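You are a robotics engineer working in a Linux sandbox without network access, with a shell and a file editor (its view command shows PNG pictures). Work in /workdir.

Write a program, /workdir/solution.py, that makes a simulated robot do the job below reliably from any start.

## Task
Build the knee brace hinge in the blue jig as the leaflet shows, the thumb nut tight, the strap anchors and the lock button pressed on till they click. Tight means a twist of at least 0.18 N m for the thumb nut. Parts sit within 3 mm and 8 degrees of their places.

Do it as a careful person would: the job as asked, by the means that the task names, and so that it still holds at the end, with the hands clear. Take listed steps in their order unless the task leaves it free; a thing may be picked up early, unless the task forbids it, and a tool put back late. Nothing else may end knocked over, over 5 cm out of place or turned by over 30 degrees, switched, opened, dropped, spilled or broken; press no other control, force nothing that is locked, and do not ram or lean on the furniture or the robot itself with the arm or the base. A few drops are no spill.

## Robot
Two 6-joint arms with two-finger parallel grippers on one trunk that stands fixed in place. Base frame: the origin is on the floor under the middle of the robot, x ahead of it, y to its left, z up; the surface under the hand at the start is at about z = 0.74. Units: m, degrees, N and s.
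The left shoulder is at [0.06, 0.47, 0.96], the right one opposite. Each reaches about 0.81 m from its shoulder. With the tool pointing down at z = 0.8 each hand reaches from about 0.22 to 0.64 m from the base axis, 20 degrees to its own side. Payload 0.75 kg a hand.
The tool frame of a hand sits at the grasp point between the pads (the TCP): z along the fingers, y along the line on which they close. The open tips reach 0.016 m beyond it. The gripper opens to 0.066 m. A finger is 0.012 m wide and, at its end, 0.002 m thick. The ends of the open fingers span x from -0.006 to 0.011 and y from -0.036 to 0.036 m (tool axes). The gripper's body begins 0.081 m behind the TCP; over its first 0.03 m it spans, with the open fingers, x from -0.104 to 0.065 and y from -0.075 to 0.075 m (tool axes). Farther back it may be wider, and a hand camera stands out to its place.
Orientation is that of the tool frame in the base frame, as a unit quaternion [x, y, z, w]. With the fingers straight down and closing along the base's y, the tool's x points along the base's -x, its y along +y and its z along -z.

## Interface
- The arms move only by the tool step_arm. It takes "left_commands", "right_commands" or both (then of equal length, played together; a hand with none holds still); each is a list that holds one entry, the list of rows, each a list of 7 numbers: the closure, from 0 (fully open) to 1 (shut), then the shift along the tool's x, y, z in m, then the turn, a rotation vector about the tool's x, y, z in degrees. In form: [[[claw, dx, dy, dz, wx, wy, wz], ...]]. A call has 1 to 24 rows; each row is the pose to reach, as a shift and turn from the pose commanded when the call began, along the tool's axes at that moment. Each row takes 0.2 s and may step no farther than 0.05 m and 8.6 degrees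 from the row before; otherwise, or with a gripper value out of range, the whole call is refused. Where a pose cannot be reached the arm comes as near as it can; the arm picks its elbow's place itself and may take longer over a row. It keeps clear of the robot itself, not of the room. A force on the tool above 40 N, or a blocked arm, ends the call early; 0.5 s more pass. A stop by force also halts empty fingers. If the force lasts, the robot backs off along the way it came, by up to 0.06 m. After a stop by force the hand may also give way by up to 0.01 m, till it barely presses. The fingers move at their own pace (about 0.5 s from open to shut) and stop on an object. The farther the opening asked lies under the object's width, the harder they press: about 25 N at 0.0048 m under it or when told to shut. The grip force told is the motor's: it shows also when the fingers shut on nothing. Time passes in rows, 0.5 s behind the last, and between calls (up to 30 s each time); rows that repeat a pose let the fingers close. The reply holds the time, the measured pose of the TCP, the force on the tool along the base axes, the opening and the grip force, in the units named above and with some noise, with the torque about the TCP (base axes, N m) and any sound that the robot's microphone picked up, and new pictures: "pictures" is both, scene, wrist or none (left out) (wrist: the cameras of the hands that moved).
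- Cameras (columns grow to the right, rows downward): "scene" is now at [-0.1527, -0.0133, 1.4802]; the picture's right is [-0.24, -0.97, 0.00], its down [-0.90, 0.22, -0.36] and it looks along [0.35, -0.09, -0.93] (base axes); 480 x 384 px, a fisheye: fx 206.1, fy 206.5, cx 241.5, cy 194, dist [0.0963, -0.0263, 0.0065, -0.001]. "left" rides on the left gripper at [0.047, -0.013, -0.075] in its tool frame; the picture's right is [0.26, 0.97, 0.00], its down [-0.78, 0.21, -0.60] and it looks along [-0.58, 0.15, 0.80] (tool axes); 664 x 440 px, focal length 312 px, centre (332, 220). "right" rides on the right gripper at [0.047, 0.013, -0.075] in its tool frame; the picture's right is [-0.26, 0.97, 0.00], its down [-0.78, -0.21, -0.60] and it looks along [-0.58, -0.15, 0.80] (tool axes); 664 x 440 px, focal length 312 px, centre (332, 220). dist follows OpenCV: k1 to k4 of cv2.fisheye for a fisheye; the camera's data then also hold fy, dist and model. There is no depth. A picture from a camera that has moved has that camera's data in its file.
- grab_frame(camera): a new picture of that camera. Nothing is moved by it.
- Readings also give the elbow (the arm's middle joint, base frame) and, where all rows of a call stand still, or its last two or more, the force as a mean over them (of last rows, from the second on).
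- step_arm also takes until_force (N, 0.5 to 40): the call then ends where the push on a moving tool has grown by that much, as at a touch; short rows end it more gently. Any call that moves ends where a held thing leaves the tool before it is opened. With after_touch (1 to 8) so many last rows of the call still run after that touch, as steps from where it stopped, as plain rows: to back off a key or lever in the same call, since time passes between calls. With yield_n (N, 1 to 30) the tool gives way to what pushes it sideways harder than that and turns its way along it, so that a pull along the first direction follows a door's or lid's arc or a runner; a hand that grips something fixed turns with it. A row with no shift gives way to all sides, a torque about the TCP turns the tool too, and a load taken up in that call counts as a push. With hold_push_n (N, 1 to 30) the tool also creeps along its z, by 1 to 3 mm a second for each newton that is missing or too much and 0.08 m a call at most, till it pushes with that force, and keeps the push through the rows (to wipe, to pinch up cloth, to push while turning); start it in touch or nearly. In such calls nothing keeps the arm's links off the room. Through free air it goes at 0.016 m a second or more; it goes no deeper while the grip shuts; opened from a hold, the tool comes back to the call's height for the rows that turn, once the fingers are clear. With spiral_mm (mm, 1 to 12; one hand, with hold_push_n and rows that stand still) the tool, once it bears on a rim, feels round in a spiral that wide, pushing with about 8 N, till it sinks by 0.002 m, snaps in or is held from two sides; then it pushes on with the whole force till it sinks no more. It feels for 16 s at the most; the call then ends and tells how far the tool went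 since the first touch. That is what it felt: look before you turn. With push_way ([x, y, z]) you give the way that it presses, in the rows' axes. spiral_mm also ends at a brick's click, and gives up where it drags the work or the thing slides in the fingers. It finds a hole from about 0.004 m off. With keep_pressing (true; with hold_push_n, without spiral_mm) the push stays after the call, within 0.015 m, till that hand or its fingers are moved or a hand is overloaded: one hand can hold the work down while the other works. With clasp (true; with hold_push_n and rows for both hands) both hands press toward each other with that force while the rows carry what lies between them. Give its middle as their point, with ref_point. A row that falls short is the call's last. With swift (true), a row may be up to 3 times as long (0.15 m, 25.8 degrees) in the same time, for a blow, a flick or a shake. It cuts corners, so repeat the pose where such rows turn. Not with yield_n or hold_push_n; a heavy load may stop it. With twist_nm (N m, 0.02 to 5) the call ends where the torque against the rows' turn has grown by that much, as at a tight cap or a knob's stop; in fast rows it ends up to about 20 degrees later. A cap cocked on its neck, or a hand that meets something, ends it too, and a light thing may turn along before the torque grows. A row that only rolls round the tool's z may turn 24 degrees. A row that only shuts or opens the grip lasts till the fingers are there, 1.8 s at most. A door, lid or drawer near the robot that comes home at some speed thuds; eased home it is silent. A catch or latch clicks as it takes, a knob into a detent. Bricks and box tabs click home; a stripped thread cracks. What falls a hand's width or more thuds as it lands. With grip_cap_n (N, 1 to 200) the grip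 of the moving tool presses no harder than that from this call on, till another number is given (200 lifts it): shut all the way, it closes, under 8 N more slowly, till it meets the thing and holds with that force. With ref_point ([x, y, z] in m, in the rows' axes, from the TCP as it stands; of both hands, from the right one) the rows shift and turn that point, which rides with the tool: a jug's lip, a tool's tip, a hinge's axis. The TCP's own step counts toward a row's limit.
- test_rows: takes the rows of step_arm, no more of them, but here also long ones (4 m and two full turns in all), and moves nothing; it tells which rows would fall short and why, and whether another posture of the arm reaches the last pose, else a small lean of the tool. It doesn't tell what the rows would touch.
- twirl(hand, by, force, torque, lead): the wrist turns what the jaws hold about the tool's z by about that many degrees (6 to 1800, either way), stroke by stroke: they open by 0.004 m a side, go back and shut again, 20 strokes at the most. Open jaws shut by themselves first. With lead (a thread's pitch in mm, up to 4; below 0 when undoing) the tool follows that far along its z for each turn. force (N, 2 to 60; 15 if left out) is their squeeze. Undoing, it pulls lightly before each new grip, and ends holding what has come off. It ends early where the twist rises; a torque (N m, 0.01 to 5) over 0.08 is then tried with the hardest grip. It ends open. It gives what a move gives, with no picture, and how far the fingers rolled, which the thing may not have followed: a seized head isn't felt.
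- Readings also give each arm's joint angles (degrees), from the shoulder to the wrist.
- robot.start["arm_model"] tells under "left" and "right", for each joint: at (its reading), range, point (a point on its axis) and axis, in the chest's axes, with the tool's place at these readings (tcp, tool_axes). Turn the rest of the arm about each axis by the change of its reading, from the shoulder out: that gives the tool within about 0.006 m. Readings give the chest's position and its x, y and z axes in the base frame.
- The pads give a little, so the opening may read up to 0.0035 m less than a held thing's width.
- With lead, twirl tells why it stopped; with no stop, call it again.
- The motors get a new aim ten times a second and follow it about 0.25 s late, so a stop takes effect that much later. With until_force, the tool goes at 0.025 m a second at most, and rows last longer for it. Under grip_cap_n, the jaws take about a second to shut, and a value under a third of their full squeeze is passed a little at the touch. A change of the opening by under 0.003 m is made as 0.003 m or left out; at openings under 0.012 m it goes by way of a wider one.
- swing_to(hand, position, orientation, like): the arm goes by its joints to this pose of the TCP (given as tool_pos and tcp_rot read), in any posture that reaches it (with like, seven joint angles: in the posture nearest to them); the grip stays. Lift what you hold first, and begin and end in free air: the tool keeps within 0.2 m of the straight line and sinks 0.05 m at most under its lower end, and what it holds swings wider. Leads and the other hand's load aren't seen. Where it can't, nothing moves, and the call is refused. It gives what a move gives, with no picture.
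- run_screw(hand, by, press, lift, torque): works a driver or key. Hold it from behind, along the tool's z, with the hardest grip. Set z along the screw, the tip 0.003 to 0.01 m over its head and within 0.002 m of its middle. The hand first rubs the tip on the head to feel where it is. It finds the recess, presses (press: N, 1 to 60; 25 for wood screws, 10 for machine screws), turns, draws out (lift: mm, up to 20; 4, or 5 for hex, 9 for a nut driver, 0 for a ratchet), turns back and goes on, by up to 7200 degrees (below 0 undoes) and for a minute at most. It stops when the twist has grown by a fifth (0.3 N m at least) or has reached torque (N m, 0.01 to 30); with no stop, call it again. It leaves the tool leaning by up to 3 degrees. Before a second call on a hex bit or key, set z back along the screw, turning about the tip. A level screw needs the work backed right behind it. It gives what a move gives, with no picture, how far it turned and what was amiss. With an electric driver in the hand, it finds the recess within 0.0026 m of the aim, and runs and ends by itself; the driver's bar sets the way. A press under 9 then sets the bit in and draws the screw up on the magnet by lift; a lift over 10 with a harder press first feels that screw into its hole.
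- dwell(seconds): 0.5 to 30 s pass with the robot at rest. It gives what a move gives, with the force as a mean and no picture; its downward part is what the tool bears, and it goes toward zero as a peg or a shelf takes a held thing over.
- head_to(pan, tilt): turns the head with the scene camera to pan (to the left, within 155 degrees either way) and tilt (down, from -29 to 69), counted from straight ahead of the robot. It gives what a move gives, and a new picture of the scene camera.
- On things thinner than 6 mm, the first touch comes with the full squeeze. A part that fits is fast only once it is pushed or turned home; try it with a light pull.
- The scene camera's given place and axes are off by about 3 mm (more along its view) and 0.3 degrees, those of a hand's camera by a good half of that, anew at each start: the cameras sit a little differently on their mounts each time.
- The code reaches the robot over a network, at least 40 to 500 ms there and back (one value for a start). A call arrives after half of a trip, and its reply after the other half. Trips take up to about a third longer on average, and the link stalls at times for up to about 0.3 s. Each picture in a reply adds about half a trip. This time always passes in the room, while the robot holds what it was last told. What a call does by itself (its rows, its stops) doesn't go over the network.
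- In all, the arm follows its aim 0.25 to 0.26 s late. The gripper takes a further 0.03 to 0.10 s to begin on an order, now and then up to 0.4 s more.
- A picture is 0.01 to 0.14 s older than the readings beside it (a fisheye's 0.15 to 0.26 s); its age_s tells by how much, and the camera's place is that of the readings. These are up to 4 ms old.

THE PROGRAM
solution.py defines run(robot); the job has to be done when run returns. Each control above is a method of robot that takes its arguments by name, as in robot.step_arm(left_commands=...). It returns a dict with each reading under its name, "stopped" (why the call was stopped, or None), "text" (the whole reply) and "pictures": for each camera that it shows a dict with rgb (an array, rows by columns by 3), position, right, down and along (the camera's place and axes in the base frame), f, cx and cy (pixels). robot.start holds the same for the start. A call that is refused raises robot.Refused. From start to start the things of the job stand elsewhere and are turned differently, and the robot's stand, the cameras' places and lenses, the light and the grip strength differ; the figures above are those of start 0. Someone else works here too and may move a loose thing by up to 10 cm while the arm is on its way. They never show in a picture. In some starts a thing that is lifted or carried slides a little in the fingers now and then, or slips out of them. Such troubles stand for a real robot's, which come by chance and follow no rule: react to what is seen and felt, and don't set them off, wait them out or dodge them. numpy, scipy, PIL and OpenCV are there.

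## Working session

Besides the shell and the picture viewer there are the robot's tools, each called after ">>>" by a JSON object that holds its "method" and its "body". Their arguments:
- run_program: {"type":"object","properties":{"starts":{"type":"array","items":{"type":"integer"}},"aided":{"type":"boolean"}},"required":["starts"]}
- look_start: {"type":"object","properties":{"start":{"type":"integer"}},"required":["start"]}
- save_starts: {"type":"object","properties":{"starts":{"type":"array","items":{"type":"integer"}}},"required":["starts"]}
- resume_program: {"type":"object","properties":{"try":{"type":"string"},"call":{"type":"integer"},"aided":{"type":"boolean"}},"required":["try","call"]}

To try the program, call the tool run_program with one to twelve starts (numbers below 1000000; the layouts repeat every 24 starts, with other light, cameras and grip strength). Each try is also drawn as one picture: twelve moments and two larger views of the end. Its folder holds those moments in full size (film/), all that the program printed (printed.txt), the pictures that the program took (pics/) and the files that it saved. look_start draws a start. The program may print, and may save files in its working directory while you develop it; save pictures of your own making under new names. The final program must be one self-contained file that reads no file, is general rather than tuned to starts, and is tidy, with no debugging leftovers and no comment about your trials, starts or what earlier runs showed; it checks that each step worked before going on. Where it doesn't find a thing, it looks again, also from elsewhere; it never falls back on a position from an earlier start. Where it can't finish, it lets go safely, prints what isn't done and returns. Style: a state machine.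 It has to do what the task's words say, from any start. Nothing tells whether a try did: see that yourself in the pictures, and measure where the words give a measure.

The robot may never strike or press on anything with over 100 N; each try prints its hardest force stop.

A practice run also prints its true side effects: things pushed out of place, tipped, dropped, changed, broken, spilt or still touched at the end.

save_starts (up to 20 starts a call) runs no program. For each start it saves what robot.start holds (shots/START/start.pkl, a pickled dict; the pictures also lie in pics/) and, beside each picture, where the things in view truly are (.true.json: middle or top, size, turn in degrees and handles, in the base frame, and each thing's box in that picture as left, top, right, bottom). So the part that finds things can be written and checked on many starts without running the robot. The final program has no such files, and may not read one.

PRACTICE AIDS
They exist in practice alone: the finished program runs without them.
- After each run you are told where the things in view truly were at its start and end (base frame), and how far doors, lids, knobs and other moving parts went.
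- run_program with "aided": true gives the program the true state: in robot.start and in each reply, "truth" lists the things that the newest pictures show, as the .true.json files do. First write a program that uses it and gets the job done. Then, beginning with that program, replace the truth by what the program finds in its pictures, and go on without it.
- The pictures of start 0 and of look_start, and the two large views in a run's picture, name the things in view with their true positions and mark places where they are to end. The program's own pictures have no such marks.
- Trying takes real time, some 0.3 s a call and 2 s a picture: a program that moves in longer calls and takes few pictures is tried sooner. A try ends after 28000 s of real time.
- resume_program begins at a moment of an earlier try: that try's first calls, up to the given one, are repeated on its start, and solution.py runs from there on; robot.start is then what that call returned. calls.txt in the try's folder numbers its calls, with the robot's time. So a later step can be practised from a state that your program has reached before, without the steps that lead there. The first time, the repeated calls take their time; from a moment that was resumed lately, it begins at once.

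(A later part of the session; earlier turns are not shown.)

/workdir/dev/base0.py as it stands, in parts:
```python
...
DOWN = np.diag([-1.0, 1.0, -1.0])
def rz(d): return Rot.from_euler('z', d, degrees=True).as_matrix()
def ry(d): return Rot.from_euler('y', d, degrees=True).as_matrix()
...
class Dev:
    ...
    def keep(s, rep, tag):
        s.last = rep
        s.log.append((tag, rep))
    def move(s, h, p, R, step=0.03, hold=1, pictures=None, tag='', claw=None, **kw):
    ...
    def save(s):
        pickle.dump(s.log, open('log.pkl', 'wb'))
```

View /workdir/runs/003_start0/film.png

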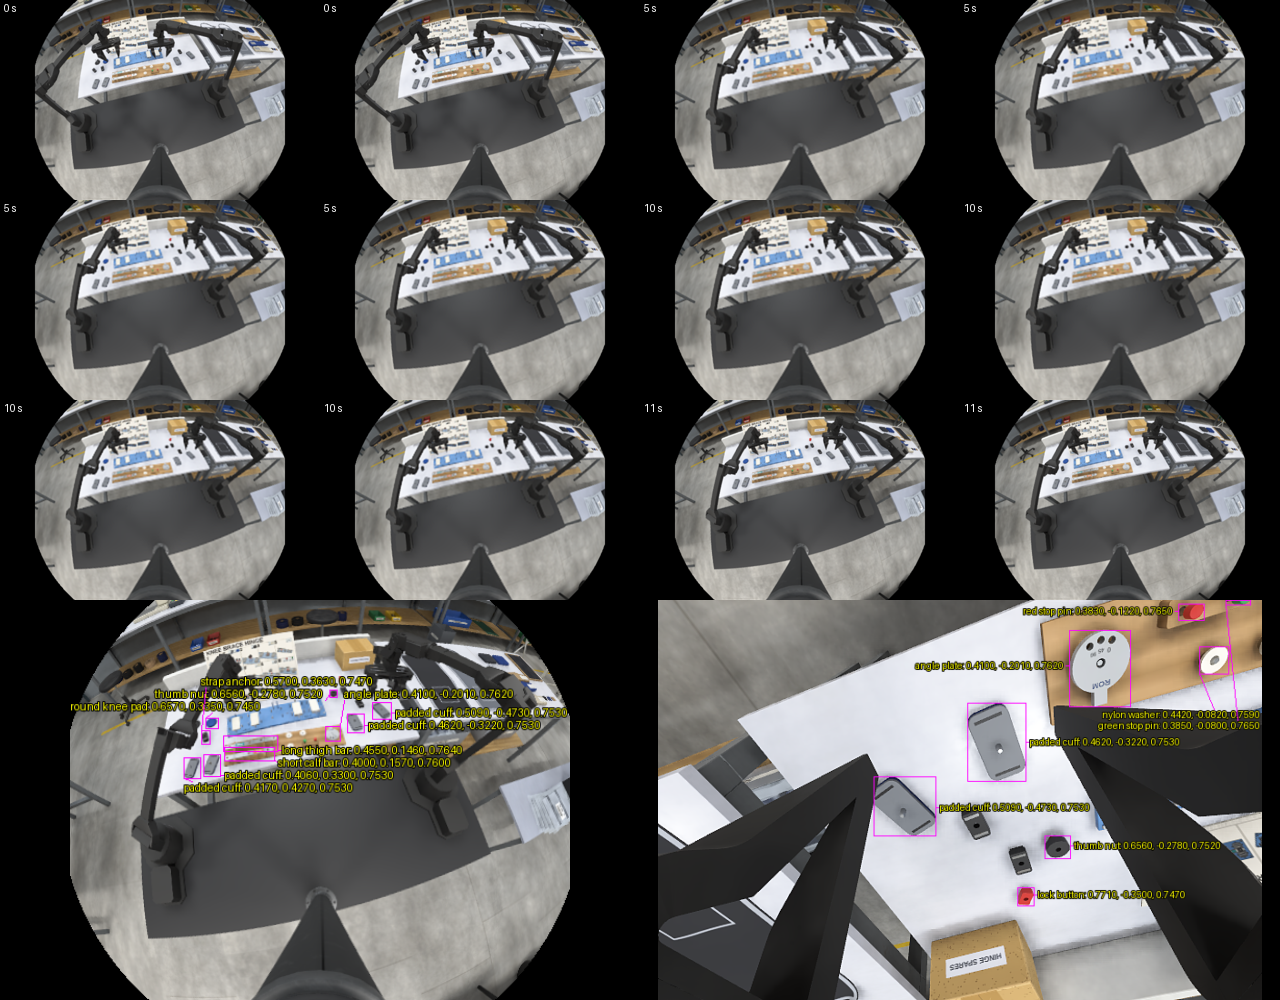

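```bash
cd /workdir; ls -R runs/003_start0; cat runs/003_start0/calls.txt | cut -c1-300; head -40 runs/003_start0/printed.txt
```

```text
runs/003_start0:
calls.txt
film
film.png
log.pkl
pics
printed.txt
solution.py

runs/003_start0/film:
00_0s.png
01_0s.png
02_5s.png
03_5s.png
04_5s.png
05_5s.png
06_10s.png
07_10s.png
08_10s.png
09_10s.png
10_11s.png
11_11s.png

runs/003_start0/pics:
000_left.json
000_left.png
000_right.json
000_right.png
000_scene.json
000_scene.png
002_left.json
002_left.png
004_left.json
004_left.png
005_left.json
005_left.png
006_left.json
006_left.png
007_left.json
007_left.png
008_left.json
008_left.png
009_left.json
009_left.png
011_left.json
011_left.png
1 2.4 s step_arm
2 5.0 s step_arm
3 5.9 s step_arm
4 6.8 s step_arm
5 7.6 s step_arm
6 8.5 s step_arm
7 9.4 s step_arm
8 10.3 s step_arm
9 11.2 s step_arm
/workdir/runs/003_start0 dict_keys(['stopped', 'text', 't', 'left_tool_pos', 'left_tcp_rot', 'left_force', 'left_ft_torque', 'left_opening', 'left_gripper_force', 'left_joint angles', 'left_elbow', 'right_tool_pos', 'right_tcp_rot', 'right_force', 'right_ft_torque', 'right_opening', 'right_gripper_force', 'right_joint angles', 'right_elbow', 'chest position', 'chest axes', 'head pan, tilt', 'truth', 'pictures', 'arm_model'])
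(0.6, 0.12, 0.86) t: 5.0
left_tool_pos: [0.5339, 0.1262, 0.9069]
left_tcp_rot: [0.001, 1.0, 0.002, -0.005]
left_force: [-1.2, 1.3, -0.1]
left_ft_torque: [0.02, -0.01, 0.01]
left_opening: 0.0661
left_gripper_force: 0.1
left_joint angles: [35.9, 63.3, 0.0, 14.2, 0.2, 103.1, 35.8]
left_elbow: [0.299, 0.2969, 1.0419]
left hand out of reach, approached as far as the arm can: row 10 (row 10: the arm is stretched; short by 0.027 m and 0.0 degrees)
right_tool_pos: [0.3507, -0.3482, 0.9993]
right_tcp_rot: [0.003, 1.0, 0.006, -0.004]
right_force: [2.4, 0.3, 0.0]
right_ft_torque: [-0.04, 0.02, -0.05]
right_opening: 0.0661
right_gripper_force: 0.1
right_joint angles: [22.2, -6.9, 0.0, 109.6, 0.8, 77.5, 22.3]
right_elbow: [0.0809, -0.4611, 1.265]
left joints allow a turn about the tool's z of: [210.0, -140.0]
chest position: [0.0, 0.0001, 0.9601]
chest axes: [[1.0, 0.0, 0.0], [0.0, 1.0, 0.0], [0.0, 0.0, 1.0]]
head pan, tilt: [-13.9, 68.8]
(0.6, 0.0, 0.86) t: 5.9
left_tool_pos: [0.5341, 0.1261, 0.9072]
left_tcp_rot: [0.001, 1.0, 0.002, -0.004]
left_force: [-2.7, 0.2, 0.7]
left_ft_torque: [0.01, -0.03, -0.02]
left_opening: 0.0661
left_gripper_force: 0.2
left_joint angles: [35.9, 63.6, 0.0, 13.6, 0.2, 103.4, 35.8]
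left_elbow: [0.2992, 0.2972, 1.04]
left hand out of reach, approached as far as the arm can: row 1 (row 1: the arm is stretched; short by 0.029 m and 0.0 degrees)
right_tool_pos: [0.3506, -0.3483, 0.9992]
right_tcp_rot: [0.003, 1.0, 0.006, -0.004]
right_force: [2.5, 0.7, 0.6]
right_ft_torque: [-0.02, 0.0, -0.03]
right_opening: 0.0661
right_gripper_force: 0.0
right_joint angles: [22.2, -6.9, 0.0, 109.6, 0.8, 77.5, 22.3]
```

View /workdir/runs/003_start0/pics/002_left.png

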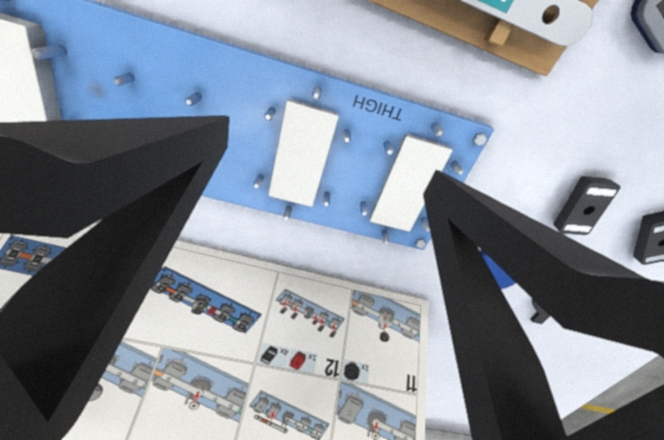

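```bash
cd /workdir && cat >> dev/base0.py <<'E'

CAM_P = {'left': np.array([0.047,-0.013,-0.075]), 'right': np.array([0.047,0.013,-0.075])}
SH = {'left': np.array([0.06,0.47,0.96]), 'right': np.array([0.06,-0.47,0.96])}
def tilted(az, tilt, roll=0):
    # fingers lean toward azimuth az by tilt
    return rz(az) @ ry(-tilt) @ DOWN @ rz(roll)
def reach(h,p,R):
    return np.linalg.norm(np.array(p)-0.2*R[:,2]-SH[h])
E
cat dev/base0.py > solution.py; cat >> solution.py <<'E'

def run(robot):
    d = Dev(robot)
    d.move('right', [0.35, -0.35, 1.0], DOWN)
    h='left'
    for p,az,t in [((0.50,0.06,0.95),-10,25),((0.60,0.16,0.92),-10,35),((0.60,0.08,0.92),-20,40),((0.58,0.02,0.92),-25,45),((0.62,0.16,0.86),-10,35),((0.60,0.08,0.86),-20,35),((0.57,0.01,0.86),-30,40),((0.47,0.03,0.87),-20,10),((0.46,0.1,0.85),0,0)]:
        R=tilted(az,t)
        r=d.move(h, p, R, pictures='wrist', tag='leaf', hold=2)
        print(p, reach(h,p,R), r['left_tool_pos'], r['stopped'])
    d.move('left', [0.35, 0.35, 1.0], DOWN)
    h='right'
    for p,az,t in [((0.50,-0.06,0.95),10,25),((0.60,-0.08,0.92),10,40),((0.60,-0.08,0.86),10,40),((0.46,-0.1,0.85),0,0)]:
        R=tilted(az,t)
        r=d.move(h, p, R, pictures='wrist', tag='leaf', hold=2)
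        print(p, reach(h,p,R), r['right_tool_pos'], r['stopped'])
    d.save()
E
```

```text
(no output)
```

>>> {"method": "run_program", "body": {"starts": [0], "aided": true}}

```text
start 0: the program ran to its end; ended at 32 s after 15 calls; force stops 0; side effects: none; picture: runs/004_start0/film.png
truly, at the start (base frame, m): round knee pad middle [0.657, 0.335, 0.745], turned -87.0 degrees; hinge hub middle [0.684, 0.426, 0.763], turned -90.0 degrees; long thigh bar middle [0.455, 0.146, 0.764], turned -93.0 degrees; nylon washer middle [0.388, -0.019, 0.759], turned -93.0 degrees; short calf bar middle [0.4, 0.157, 0.76], turned -93.0 degrees; nylon washer middle [0.442, -0.082, 0.759], turned -93.0 degrees; angle plate middle [0.41, -0.201, 0.762], turned -93.0 degrees; green stop pin middle [0.385, -0.08, 0.765], turned -93.0 degrees; red stop pin middle [0.383, -0.122, 0.765], turned -93.0 degrees; padded cuff middle [0.406, 0.33, 0.753], turned -112.0 degrees; padded cuff middle [0.417, 0.427, 0.753], turned -110.0 degrees; padded cuff middle [0.462, -0.322, 0.753], turned -86.0 degrees; padded cuff middle [0.509, -0.473, 0.753], turned -72.0 degrees; thumb nut middle [0.656, -0.278, 0.752], turned -113.0 degrees; lock button middle [0.771, -0.35, 0.747], turned -117.0 degrees; strap anchor middle [0.57, 0.363, 0.747], turned -79.0 degrees
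truly, at the end (base frame, m): round knee pad middle [0.657, 0.335, 0.745], turned -87.0 degrees; hinge hub middle [0.684, 0.426, 0.763], turned -90.0 degrees; nylon washer middle [0.445, -0.023, 0.759], turned -93.0 degrees; long thigh bar middle [0.455, 0.146, 0.764], turned -93.0 degrees; short calf bar middle [0.4, 0.157, 0.76], turned -93.0 degrees; nylon washer middle [0.442, -0.082, 0.759], turned -93.0 degrees; angle plate middle [0.41, -0.201, 0.762], turned -93.0 degrees; padded cuff middle [0.406, 0.33, 0.753], turned -112.0 degrees; padded cuff middle [0.417, 0.427, 0.753], turned -110.0 degrees; padded cuff middle [0.462, -0.322, 0.753], turned -86.0 degrees; padded cuff middle [0.509, -0.473, 0.753], turned -72.0 degrees; thumb nut middle [0.656, -0.278, 0.752], turned -113.0 degrees; lock button middle [0.771, -0.35, 0.747], turned -117.0 degrees; strap anchor middle [0.57, 0.363, 0.747], turned -79.0 degrees; strap anchor middle [0.579, 0.451, 0.747], turned -55.0 degrees; strap anchor middle [0.675, -0.339, 0.747], turned -89.0 degrees
(0.5, 0.06, 0.95) 0.5593643860310855 [0.4967, 0.0594, 0.9483] None
(0.6, 0.16, 0.92) 0.5308792709199777 [0.605, 0.16, 0.9162] None
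(0.6, 0.08, 0.92) 0.5552281921884946 [0.5972, 0.0844, 0.9242] None
(0.58, 0.02, 0.92) 0.5622256140216217 [0.5798, 0.0176, 0.9204] None
(0.62, 0.16, 0.86) 0.5367068576587058 [0.6211, 0.1594, 0.846] None
(0.6, 0.08, 0.86) 0.5602765282956187 [0.5989, 0.0822, 0.873] None
(0.57, 0.01, 0.86) 0.5642348808270272 [0.5701, 0.0078, 0.8604] None
(0.47, 0.03, 0.87) 0.580631746228369 [0.4725, 0.0328, 0.8645] None
(0.46, 0.1, 0.85) 0.552268050859363 [0.4583, 0.0969, 0.846] None
(0.5, -0.06, 0.95) 0.5593643860310855 [0.4975, -0.0606, 0.95] None
(0.6, -0.08, 0.92) 0.5647104931853228 [0.6006, -0.0775, 0.9209] None
(0.6, -0.08, 0.86) 0.555799311333466 [0.6011, -0.0778, 0.8664] None
(0.46, -0.1, 0.85) 0.552268050859363 [0.4624, -0.1035, 0.8338] None
```

```bash
cd /workdir; ls runs/004_start0/pics/*.png; cat > dev/mont.py <<'E'
import sys, cv2, numpy as np
def mont(files, out, cols=2, flip=True, scale=1.0):
    ims=[]
    for f in files:
        im=cv2.imread(f) if isinstance(f,str) else f
        if flip: im=im[::-1,::-1].copy()
        if scale!=1: im=cv2.resize(im,None,fx=scale,fy=scale,interpolation=cv2.INTER_CUBIC if scale>1 else cv2.INTER_AREA)
        if isinstance(f,str): cv2.putText(im,f.split('/')[-1][:-4],(5,15),0,0.5,(0,255,255),1)
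        ims.append(im)
    h=max(i.shape[0] for i in ims); w=max(i.shape[1] for i in ims)
    rows=-(-len(ims)//cols)
    M=np.zeros((rows*h,cols*w,3),np.uint8)
    for k,i in enumerate(ims):
        M[k//cols*h:k//cols*h+i.shape[0],k%cols*w:k%cols*w+i.shape[1]]=i
    cv2.imwrite(out,M)
if __name__=='__main__':
    mont(sys.argv[4:],sys.argv[1],int(sys.argv[2]),True,float(sys.argv[3]))
E
P=runs/004_start0/pics; F=($(ls $P/*.png | grep -v 000_)); python3 dev/mont.py /tmp/a.png 2 1 ${F[@]:0:4}; python3 dev/mont.py /tmp/b.png 2 1 ${F[@]:4:5};  python3 dev/mont.py /tmp/c.png 2 1 ${F[@]:9:4}
```

```text
runs/004_start0/pics/000_left.png
runs/004_start0/pics/000_right.png
runs/004_start0/pics/000_scene.png
runs/004_start0/pics/002_left.png
runs/004_start0/pics/004_left.png
runs/004_start0/pics/005_left.png
runs/004_start0/pics/006_left.png
runs/004_start0/pics/008_left.png
runs/004_start0/pics/009_left.png
runs/004_start0/pics/010_left.png
runs/004_start0/pics/012_left.png
runs/004_start0/pics/013_left.png
runs/004_start0/pics/016_right.png
runs/004_start0/pics/017_right.png
runs/004_start0/pics/019_right.png
runs/004_start0/pics/020_right.png
```

View /tmp/a.png

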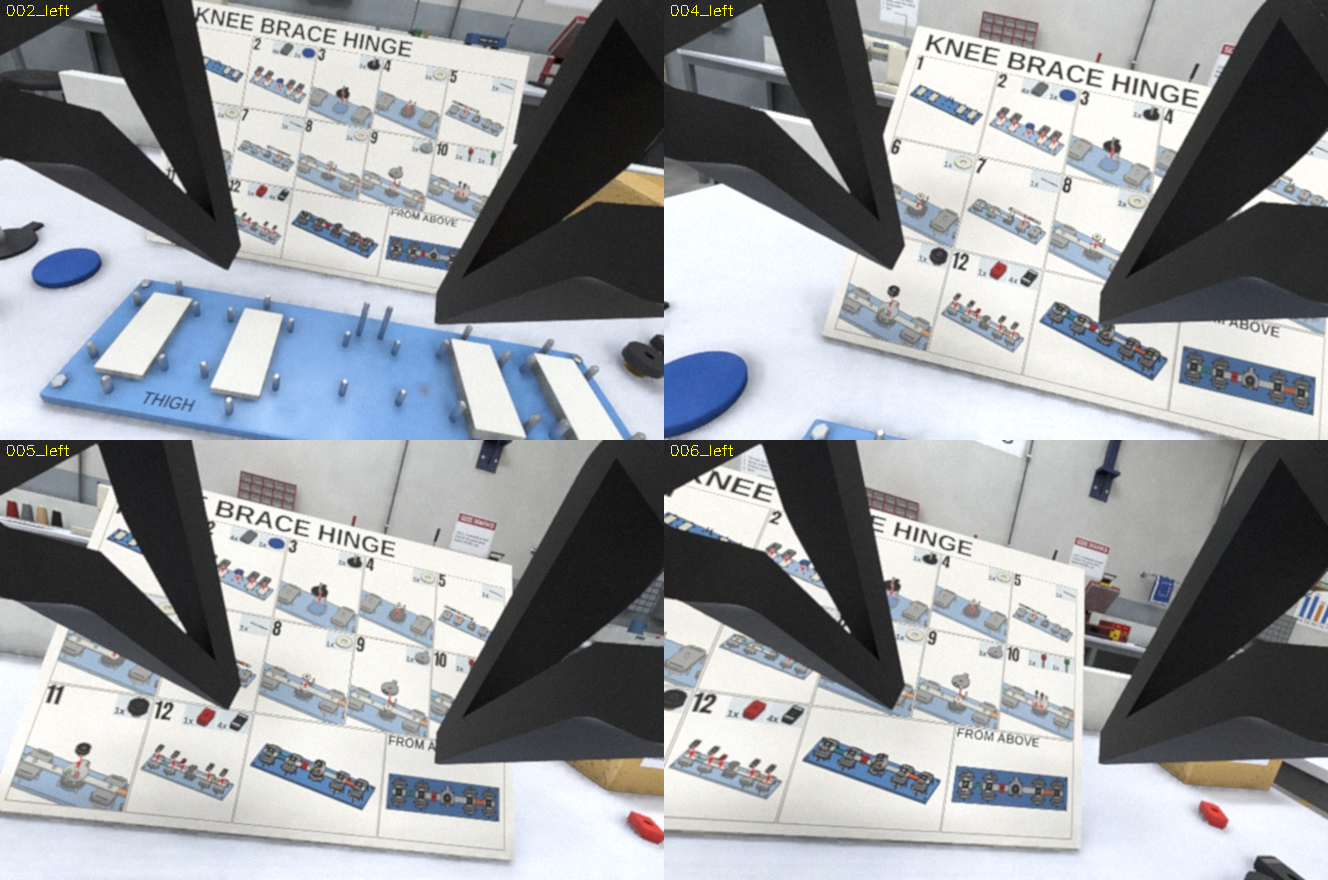

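View /tmp/b.png

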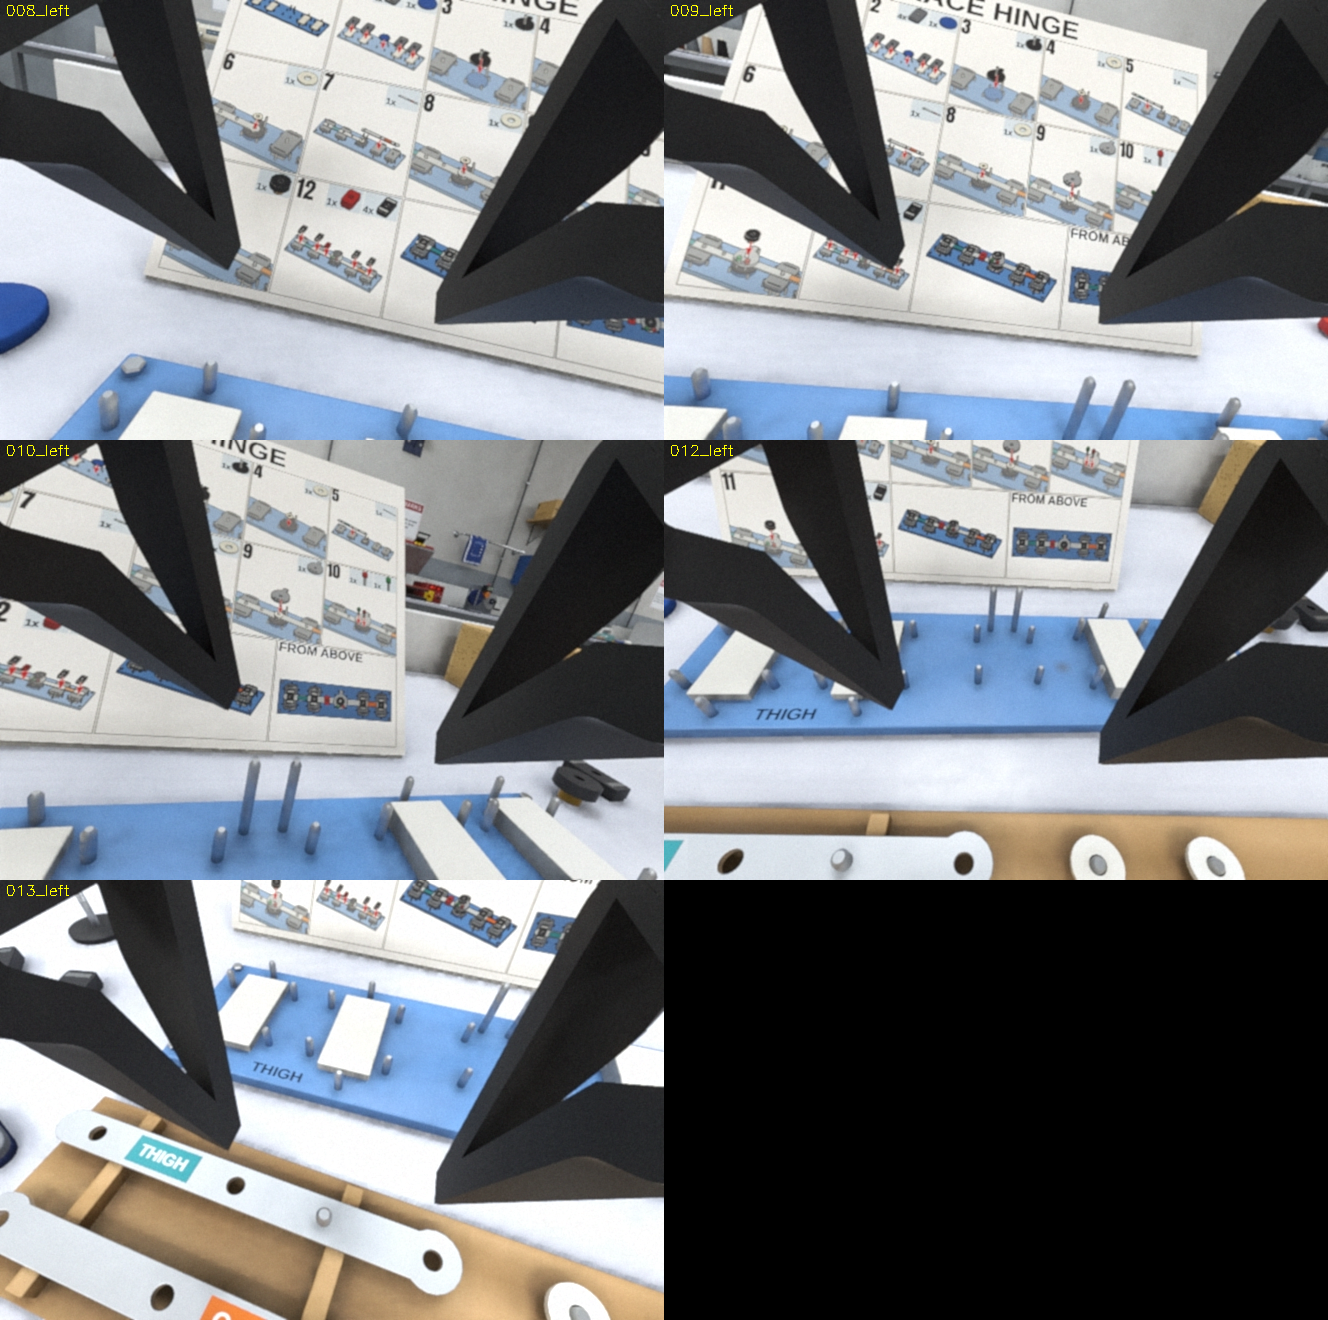

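View /tmp/c.png

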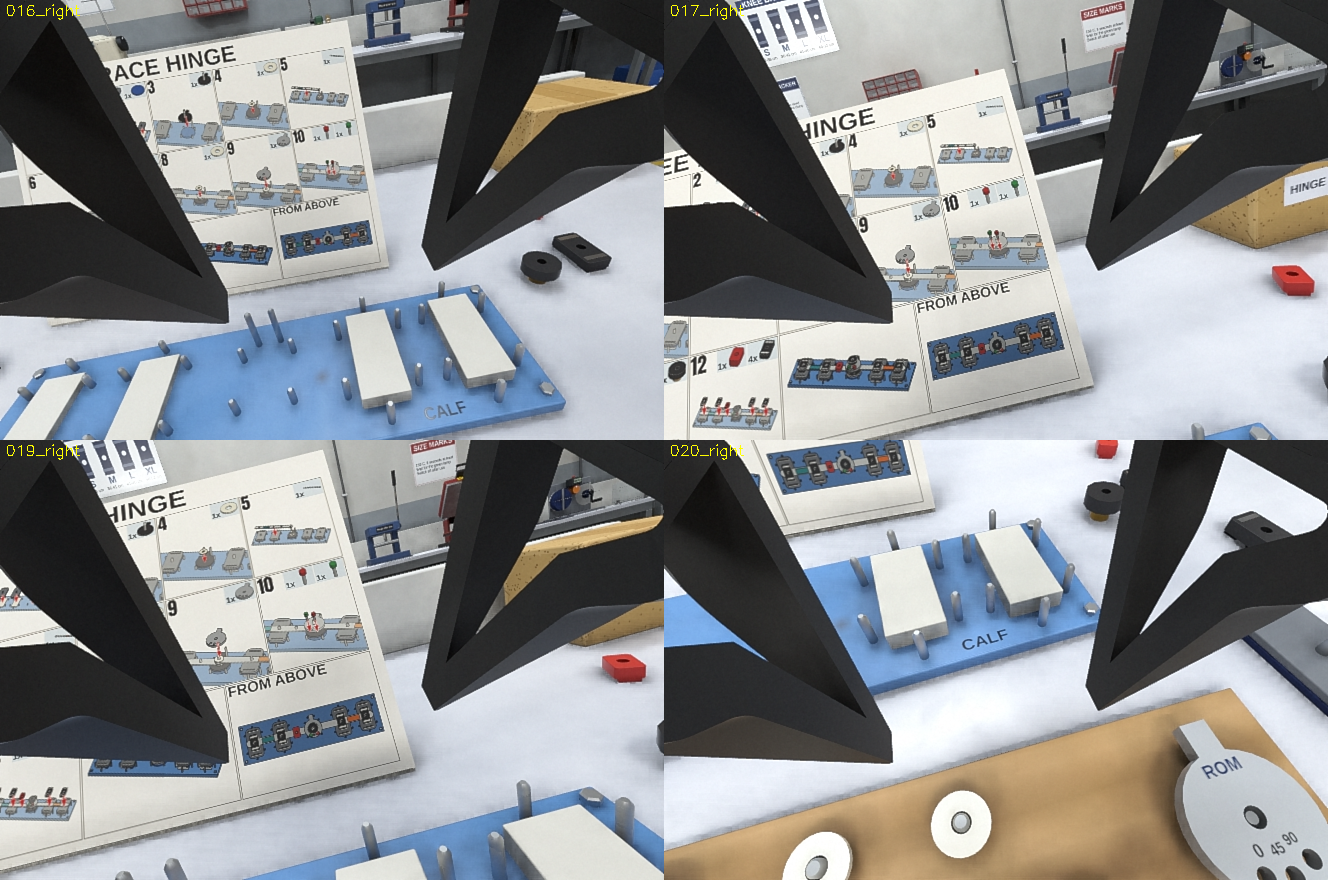

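```bash
cd /workdir; cat > dev/u.py <<'E'
import json, cv2, numpy as np, pickle
from scipy.spatial.transform import Rotation as Rot
np.set_printoptions(precision=4, suppress=True, linewidth=170)
def cam(path):
    j=json.load(open(path+'.json')); R=np.array([j['right'],j['down'],j['along']]).T
    u,_,v=np.linalg.svd(R); j['R']=u@v; j['p']=np.array(j['position']); return j
def ray(c,u,v,flip=True):
    if flip: u,v=663-u,439-v
    d=c['R']@np.array([(u-c['cx'])/c['f'],(v-c['cy'])/c['f'],1]); return d/np.linalg.norm(d)
def onz(c,u,v,z,flip=True):
    d=ray(c,u,v,flip); return c['p']+d*(z-c['p'][2])/d[2]
def tri(obs):
    A=np.zeros((3,3));b=np.zeros(3)
    for c,u,v in obs:
        d=ray(c,u,v);M=np.eye(3)-np.outer(d,d);A+=M;b+=M@c['p']
    return np.linalg.solve(A,b)
E
python3 - <<'E'
import sys; sys.path.insert(0,'dev')
from u import *
P='runs/004_start0/pics/'
c=lambda n:cam(P+n)
print('BR',onz(c('012_left'),454,148,.74),onz(c('016_right'),388,267,.74),onz(c('009_left'),535,355,.74))
print('BL',onz(c('008_left'),145,277,.74),onz(c('004_left'),159,335,.74))
print('TR',tri([(c('002_left'),531,54),(c('010_left'),405,47),(c('005_left'),512,126),(c('006_left'),418,130)]))
print('TR',tri([(c('016_right'),350,24),(c('017_right'),340,69),(c('019_right'),325,11)]))
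print('hinge',onz(c('002_left'),370,367,.748),onz(c('016_right'),265,382,.748),onz(c('012_left'),343,222,.748))
E
```

```text
BR [ 0.7197 -0.1409  0.74  ] [ 0.7452 -0.1283  0.74  ] [ 0.7028 -0.1262  0.74  ]
BL [0.7412 0.2918 0.74  ] [0.7416 0.2944 0.74  ]
TR [ 0.8517 -0.1527  1.0037]
TR [ 0.8639 -0.108   1.0188]
hinge [0.6021 0.0104 0.748 ] [0.5969 0.0125 0.748 ] [0.5953 0.0071 0.748 ]
```

```bash
cd /workdir; python3 - <<'E'
import cv2,numpy as np
im=cv2.imread('runs/004_start0/pics/019_right.png')[::-1,::-1]
a=cv2.resize(im[110:230,245:385],None,fx=5,fy=5,interpolation=cv2.INTER_CUBIC)
b=cv2.resize(im[225:345,235:395],None,fx=5,fy=5,interpolation=cv2.INTER_CUBIC)
cv2.imwrite('/tmp/a.png',np.hstack([a,b]))
E
```

```text
(no output)
```

View /tmp/a.png

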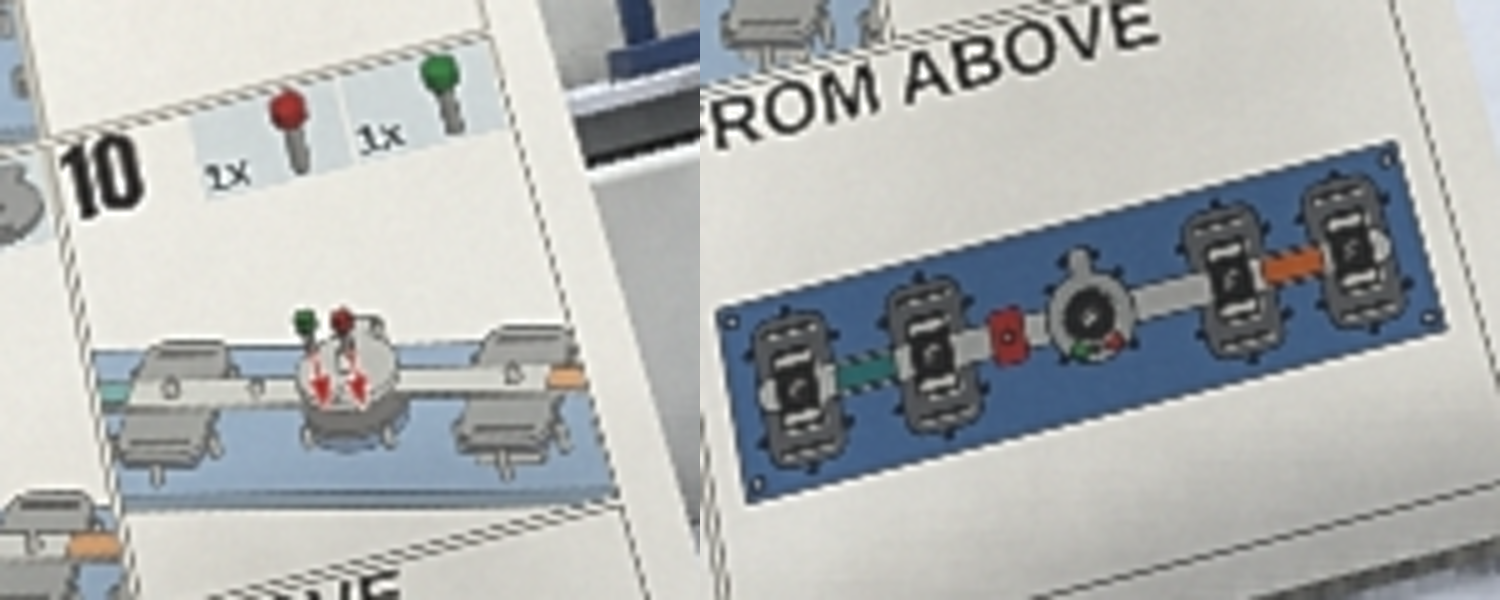

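```bash
cd /workdir && cat >> dev/base0.py <<'E'
def look(h, target, az, tilt, dist, roll=0):
    # pose whose camera has target at dist on the line camera -> TCP
    R = tilted(az, tilt, roll)
    v = -CAM_P[h] / np.linalg.norm(CAM_P[h])
    c = np.array(target) - R @ v * dist
    return c - R @ CAM_P[h], R
E
cat dev/base0.py > solution.py; cat >> solution.py <<'E'

def run(robot):
    d = Dev(robot)
    d.move('right', [0.40, -0.20, 1.0], DOWN)
    d.move('left', [0.40, 0.12, 0.95], DOWN)
    d.move('right', [0.40, -0.12, 1.02], tilted(80,58), pictures='wrist')
    for roll in (45,90,135):
        d.move('left', [0.40, 0.12, 0.95], DOWN@rz(roll))
        d.keep(robot.grab_frame(camera='right'),'g')
    d.move('left', [0.40, 0.12, 0.95], DOWN@rz(-90))
    d.keep(robot.grab_frame(camera='right'),'g')
    d.move('left', [0.40, 0.12, 0.95], DOWN, claw=1, hold=5, pictures='wrist')
    d.keep(robot.grab_frame(camera='right'),'g')
    d.move('left', [0.40, 0.12, 0.95], DOWN, claw=0, hold=5)
    d.move('right', [0.35, -0.35, 1.0], DOWN)
    h='left'
    for tg,az,t,dist in [((0.41,0.33,0.75),0,0,0.17),((0.41,0.33,0.75),0,-25,0.17),((0.41,0.33,0.75),-60,0,0.17),((0.57,0.363,0.75),0,0,0.16),((0.57,0.363,0.75),0,-20,0.16),((0.57,0.363,0.75),-60,15,0.16),
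            ((0.684,0.426,0.76),0,10,0.18),((0.684,0.426,0.76),30,30,0.17),((0.657,0.335,0.75),0,10,0.16),((0.657,0.335,0.75),-20,35,0.16),
            ((0.59,0.17,0.76),0,0,0.2),((0.59,0.17,0.76),-50,0,0.2),((0.59,0.08,0.76),-50,10,0.22),((0.59,0.01,0.76),-45,25,0.19),((0.59,0.01,0.76),-45,35,0.17),
            ((0.43,0.15,0.76),0,-20,0.25),((0.43,0.2,0.76),-90,0,0.18),((0.43,0.08,0.76),-90,0,0.18),((0.42,-0.02,0.76),-50,10,0.16)]:
        p,R=look(h,tg,az,t,dist)
        r=d.move(h, p, R, pictures='wrist', tag='m', hold=2)
        print(tg,p.round(3), round(reach(h,p,R),3), r[h+'_tool_pos'], r['stopped'])
    d.move('left', [0.35, 0.35, 1.0], DOWN)
    h='right'
    for tg,az,t,dist in [((0.41,-0.2,0.76),0,-25,0.16),((0.41,-0.2,0.76),50,10,0.16),((0.385,-0.1,0.77),0,10,0.16),((0.385,-0.1,0.77),50,30,0.15),((0.442,-0.082,0.76),0,-10,0.16),((0.442,-0.082,0.76),50,30,0.15),
            ((0.59,-0.15,0.76),0,0,0.2),((0.59,-0.15,0.76),50,0,0.2),((0.59,-0.07,0.76),50,10,0.22),((0.59,0.01,0.76),45,25,0.2),((0.59,0.01,0.76),45,38,0.17),
            ((0.656,-0.278,0.755),20,10,0.17),((0.656,-0.278,0.755),20,40,0.16),((0.771,-0.35,0.75),10,30,0.17),((0.771,-0.35,0.75),-20,40,0.16),((0.462,-0.322,0.75),0,-20,0.17),((0.462,-0.322,0.75),70,30,0.17)]:
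        p,R=look(h,tg,az,t,dist)
        r=d.move(h, p, R, pictures='wrist', tag='m', hold=2)
        print(tg,p.round(3), round(reach(h,p,R),3), r[h+'_tool_pos'], r['stopped'])
    d.save()
E
```

```text
(no output)
```

>>> {"method": "run_program", "body": {"starts": [0], "aided": true}}

```text
start 0: the program crashed; ended at 9 s after 5 calls; force stops 0; side effects: none; picture: runs/005_start0/film.png
truly, at the start (base frame, m): round knee pad middle [0.657, 0.335, 0.745], turned -87.0 degrees; hinge hub middle [0.684, 0.426, 0.763], turned -90.0 degrees; long thigh bar middle [0.455, 0.146, 0.764], turned -93.0 degrees; nylon washer middle [0.388, -0.019, 0.759], turned -93.0 degrees; short calf bar middle [0.4, 0.157, 0.76], turned -93.0 degrees; nylon washer middle [0.442, -0.082, 0.759], turned -93.0 degrees; angle plate middle [0.41, -0.201, 0.762], turned -93.0 degrees; green stop pin middle [0.385, -0.08, 0.765], turned -93.0 degrees; red stop pin middle [0.383, -0.122, 0.765], turned -93.0 degrees; padded cuff middle [0.406, 0.33, 0.753], turned -112.0 degrees; padded cuff middle [0.417, 0.427, 0.753], turned -110.0 degrees; padded cuff middle [0.462, -0.322, 0.753], turned -86.0 degrees; padded cuff middle [0.509, -0.473, 0.753], turned -72.0 degrees; thumb nut middle [0.656, -0.278, 0.752], turned -113.0 degrees; lock button middle [0.771, -0.35, 0.747], turned -117.0 degrees; strap anchor middle [0.57, 0.363, 0.747], turned -79.0 degrees
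truly, at the end (base frame, m): round knee pad middle [0.657, 0.335, 0.745], turned -87.0 degrees; hinge hub middle [0.684, 0.426, 0.763], turned -90.0 degrees; long thigh bar middle [0.455, 0.146, 0.764], turned -93.0 degrees; nylon washer middle [0.388, -0.019, 0.759], turned -93.0 degrees; short calf bar middle [0.4, 0.157, 0.76], turned -93.0 degrees; nylon washer middle [0.442, -0.082, 0.759], turned -93.0 degrees; angle plate middle [0.41, -0.201, 0.762], turned -93.0 degrees; green stop pin middle [0.385, -0.08, 0.765], turned -93.0 degrees; red stop pin middle [0.383, -0.122, 0.765], turned -93.0 degrees; padded cuff middle [0.406, 0.33, 0.753], turned -112.0 degrees; padded cuff middle [0.417, 0.427, 0.753], turned -110.0 degrees; padded cuff middle [0.462, -0.322, 0.753], turned -86.0 degrees; padded cuff middle [0.509, -0.473, 0.753], turned -72.0 degrees; strap anchor middle [0.57, 0.363, 0.747], turned -79.0 degrees; strap anchor middle [0.579, 0.451, 0.747], turned -55.0 degrees; strap anchor middle [0.571, -0.384, 0.747], turned -85.0 degrees
Traceback (most recent call last):
  File "solution.py", line 56, in run
    d.move('left', [0.40, 0.12, 0.95], DOWN@rz(roll))
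    ~~~~~~^^^^^^^^^^^^^^^^^^^^^^^^^^^^^^^^^^^^^^^^^^^
  File "solution.py", line 20, in move
    p0, R0 = s.pose(h)
             ~~~~~~^^^
  File "solution.py", line 13, in pose
    return np.array(s.last[h + '_tool_pos']), Rot.from_quat(s.last[h + '_tcp_rot']).as_matrix()
                    ~~~~~~^^^^^^^^^^^^^^^^^
KeyError: 'left_tool_pos'
```

```bash
cd /workdir; P=runs/005_start0/pics; F=($(ls $P/*.png | grep -v 000_)); echo ${#F[@]}; python3 dev/mont.py /tmp/a.png 2 1 ${F[@]:0:7}
```

```text
2
```

View /tmp/a.png

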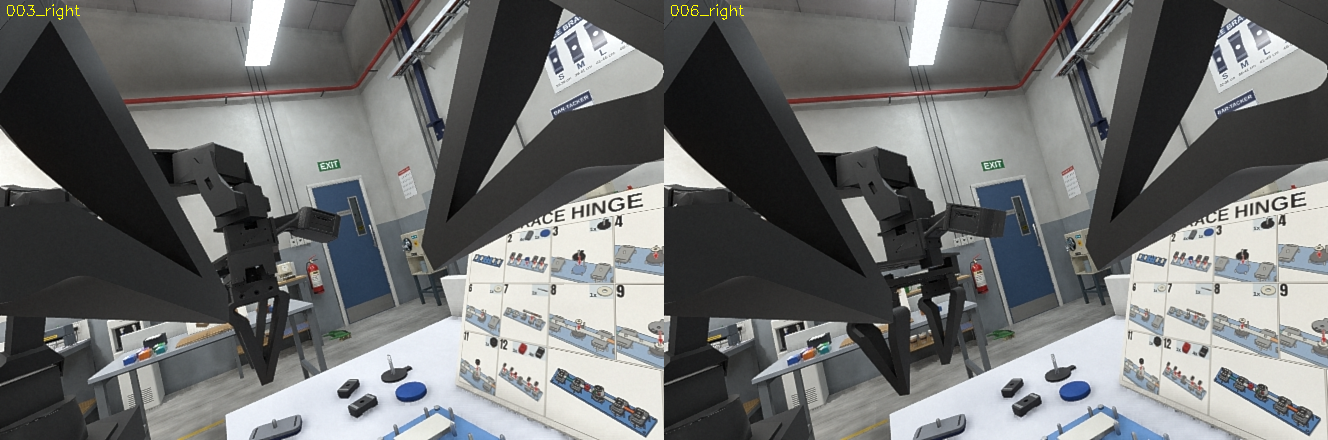

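```bash
cd /workdir && sed -i "s/^        s.last = rep$/        if 'left_tool_pos' in rep: s.last = rep/" dev/base0.py solution.py
```

```text
(no output)
```

>>> {"method": "run_program", "body": {"starts": [0], "aided": true}}

```text
start 0: the program ran to its end; ended at 112 s after 52 calls; force stops 0; side effects: none; picture: runs/006_start0/film.png
truly, at the start (base frame, m): round knee pad middle [0.657, 0.335, 0.745], turned -87.0 degrees; hinge hub middle [0.684, 0.426, 0.763], turned -90.0 degrees; long thigh bar middle [0.455, 0.146, 0.764], turned -93.0 degrees; nylon washer middle [0.388, -0.019, 0.759], turned -93.0 degrees; short calf bar middle [0.4, 0.157, 0.76], turned -93.0 degrees; nylon washer middle [0.442, -0.082, 0.759], turned -93.0 degrees; angle plate middle [0.41, -0.201, 0.762], turned -93.0 degrees; green stop pin middle [0.385, -0.08, 0.765], turned -93.0 degrees; red stop pin middle [0.383, -0.122, 0.765], turned -93.0 degrees; padded cuff middle [0.406, 0.33, 0.753], turned -112.0 degrees; padded cuff middle [0.417, 0.427, 0.753], turned -110.0 degrees; padded cuff middle [0.462, -0.322, 0.753], turned -86.0 degrees; padded cuff middle [0.509, -0.473, 0.753], turned -72.0 degrees; thumb nut middle [0.656, -0.278, 0.752], turned -113.0 degrees; lock button middle [0.771, -0.35, 0.747], turned -117.0 degrees; strap anchor middle [0.57, 0.363, 0.747], turned -79.0 degrees
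truly, at the end (base frame, m): round knee pad middle [0.657, 0.335, 0.745], turned -87.0 degrees; hinge hub middle [0.684, 0.426, 0.763], turned -90.0 degrees; nylon washer middle [0.445, -0.023, 0.759], turned -93.0 degrees; long thigh bar middle [0.455, 0.146, 0.764], turned -93.0 degrees; nylon washer middle [0.388, -0.02, 0.759], turned -93.0 degrees; short calf bar middle [0.4, 0.157, 0.76], turned -93.0 degrees; nylon washer middle [0.442, -0.083, 0.759], turned -93.0 degrees; angle plate middle [0.41, -0.201, 0.762], turned -93.0 degrees; green stop pin middle [0.384, -0.081, 0.766], turned -94.0 degrees; padded cuff middle [0.406, 0.33, 0.753], turned -112.0 degrees; padded cuff middle [0.417, 0.427, 0.753], turned -110.0 degrees; padded cuff middle [0.462, -0.322, 0.753], turned -86.0 degrees; padded cuff middle [0.509, -0.473, 0.753], turned -72.0 degrees; thumb nut middle [0.627, -0.263, 0.752], turned -134.0 degrees; lock button middle [0.771, -0.35, 0.747], turned -117.0 degrees; strap anchor middle [0.562, 0.355, 0.747], turned -90.0 degrees
, 0.8076] None
(0.57, 0.363, 0.75) [0.555 0.353 0.818] 0.578 [0.5578, 0.3511, 0.8172] None
(0.57, 0.363, 0.75) [0.536 0.402 0.798] 0.451 [0.5334, 0.4017, 0.7871] None
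(0.684, 0.426, 0.76) [0.624 0.413 0.826] 0.536 [0.623, 0.417, 0.8348] None
(0.684, 0.426, 0.76) [0.629 0.381 0.797] 0.502 [0.6331, 0.3789, 0.8037] None
(0.657, 0.335, 0.75) [0.61  0.325 0.802] 0.537 [0.6051, 0.3243, 0.798] None
(0.657, 0.335, 0.75) [0.593 0.347 0.777] 0.434 [0.5947, 0.347, 0.7671] None
(0.59, 0.17, 0.76) [0.532 0.154 0.853] 0.575 [0.5289, 0.1594, 0.8591] None
(0.59, 0.17, 0.76) [0.54  0.204 0.853] 0.557 [0.5422, 0.1997, 0.8417] None
(0.59, 0.08, 0.76) [0.52  0.134 0.856] 0.544 [0.5228, 0.1359, 0.856] None
(0.59, 0.01, 0.76) [0.521 0.059 0.814] 0.534 [0.5202, 0.0587, 0.8318] None
(0.59, 0.01, 0.76) [0.53  0.054 0.791] 0.513 [0.5316, 0.0514, 0.7917] None
(0.43, 0.15, 0.76) [0.397 0.127 0.915] 0.55 [0.3934, 0.1302, 0.8972] None
(0.43, 0.2, 0.76) [0.417 0.248 0.836] 0.427 [0.4188, 0.2441, 0.8417] None
(0.43, 0.08, 0.76) [0.417 0.128 0.836] 0.5 [0.4178, 0.1294, 0.8417] None
(0.42, -0.02, 0.76) [0.382 0.009 0.812] 0.53 [0.3827, 0.0098, 0.8124] None
(0.41, -0.2, 0.76) [ 0.401 -0.19   0.829] 0.512 [0.4037, -0.1942, 0.826] None
(0.41, -0.2, 0.76) [ 0.372 -0.229  0.812] 0.364 [0.3724, -0.2265, 0.81] None
(0.385, -0.1, 0.77) [ 0.338 -0.09   0.822] 0.455 [0.3372, -0.0949, 0.8263] None
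(0.385, -0.1, 0.77) [ 0.344 -0.135  0.798] 0.34 [0.3423, -0.1267, 0.7927] None
(0.442, -0.082, 0.76) [ 0.416 -0.072  0.825] 0.561 [0.4162, -0.0757, 0.8291] None
(0.442, -0.082, 0.76) [ 0.401 -0.117  0.788] 0.391 [0.4021, -0.1039, 0.7974] None
(0.59, -0.15, 0.76) [ 0.532 -0.134  0.853] 0.587 [0.5296, -0.1436, 0.8438] None
(0.59, -0.15, 0.76) [ 0.54  -0.184  0.853] 0.567 [0.5391, -0.1828, 0.84] None
(0.59, -0.07, 0.76) [ 0.52  -0.124  0.856] 0.55 [0.5224, -0.1281, 0.8555] None
(0.59, 0.01, 0.76) [ 0.514 -0.044  0.819] 0.54 [0.5148, -0.0402, 0.8376] None
(0.59, 0.01, 0.76) [ 0.529 -0.035  0.787] 0.517 [0.5265, -0.0327, 0.7864] None
(0.656, -0.278, 0.755) [ 0.602 -0.285  0.814] 0.54 [0.6014, -0.287, 0.8113] None
(0.656, -0.278, 0.755) [ 0.59  -0.291  0.776] 0.432 [0.5912, -0.2909, 0.7688] None
(0.771, -0.35, 0.75) [ 0.7   -0.351  0.787] 0.551 [0.6969, -0.349, 0.7953] None
(0.771, -0.35, 0.75) [ 0.712 -0.318  0.771] 0.568 [0.7134, -0.3221, 0.77] None
(0.462, -0.322, 0.75) [ 0.445 -0.31   0.828] 0.484 [0.4477, -0.3082, 0.8219] None
(0.462, -0.322, 0.75) [ 0.427 -0.384  0.787] 0.333 [0.4298, -0.3809, 0.7979] None
```

```bash
cd /workdir; P=runs/006_start0/pics; F=($(ls $P/*.png | grep -v 000_)); echo ${#F[@]}; python3 - <<'E'
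import cv2,glob,numpy as np
F=[f for f in sorted(glob.glob('/workdir/runs/006_start0/pics/*.png')) if '000_' not in f][:7]
print(F)
ims=[]
for f in F:
    im=cv2.imread(f)[::-1,::-1]
    if 'left' in f: continue
    c=(255*(im[130:420,170:400]/255.)**0.6).astype(np.uint8)
    ims.append(cv2.resize(c,None,fx=2,fy=2,interpolation=cv2.INTER_CUBIC))
cv2.imwrite('/tmp/a.png',np.vstack([np.hstack(ims[:3]),np.hstack(ims[3:6])]))
E
```

```text
43
['/workdir/runs/006_start0/pics/003_right.png', '/workdir/runs/006_start0/pics/006_right.png', '/workdir/runs/006_start0/pics/008_right.png', '/workdir/runs/006_start0/pics/011_right.png', '/workdir/runs/006_start0/pics/013_right.png', '/workdir/runs/006_start0/pics/014_left.png', '/workdir/runs/006_start0/pics/015_right.png']
```

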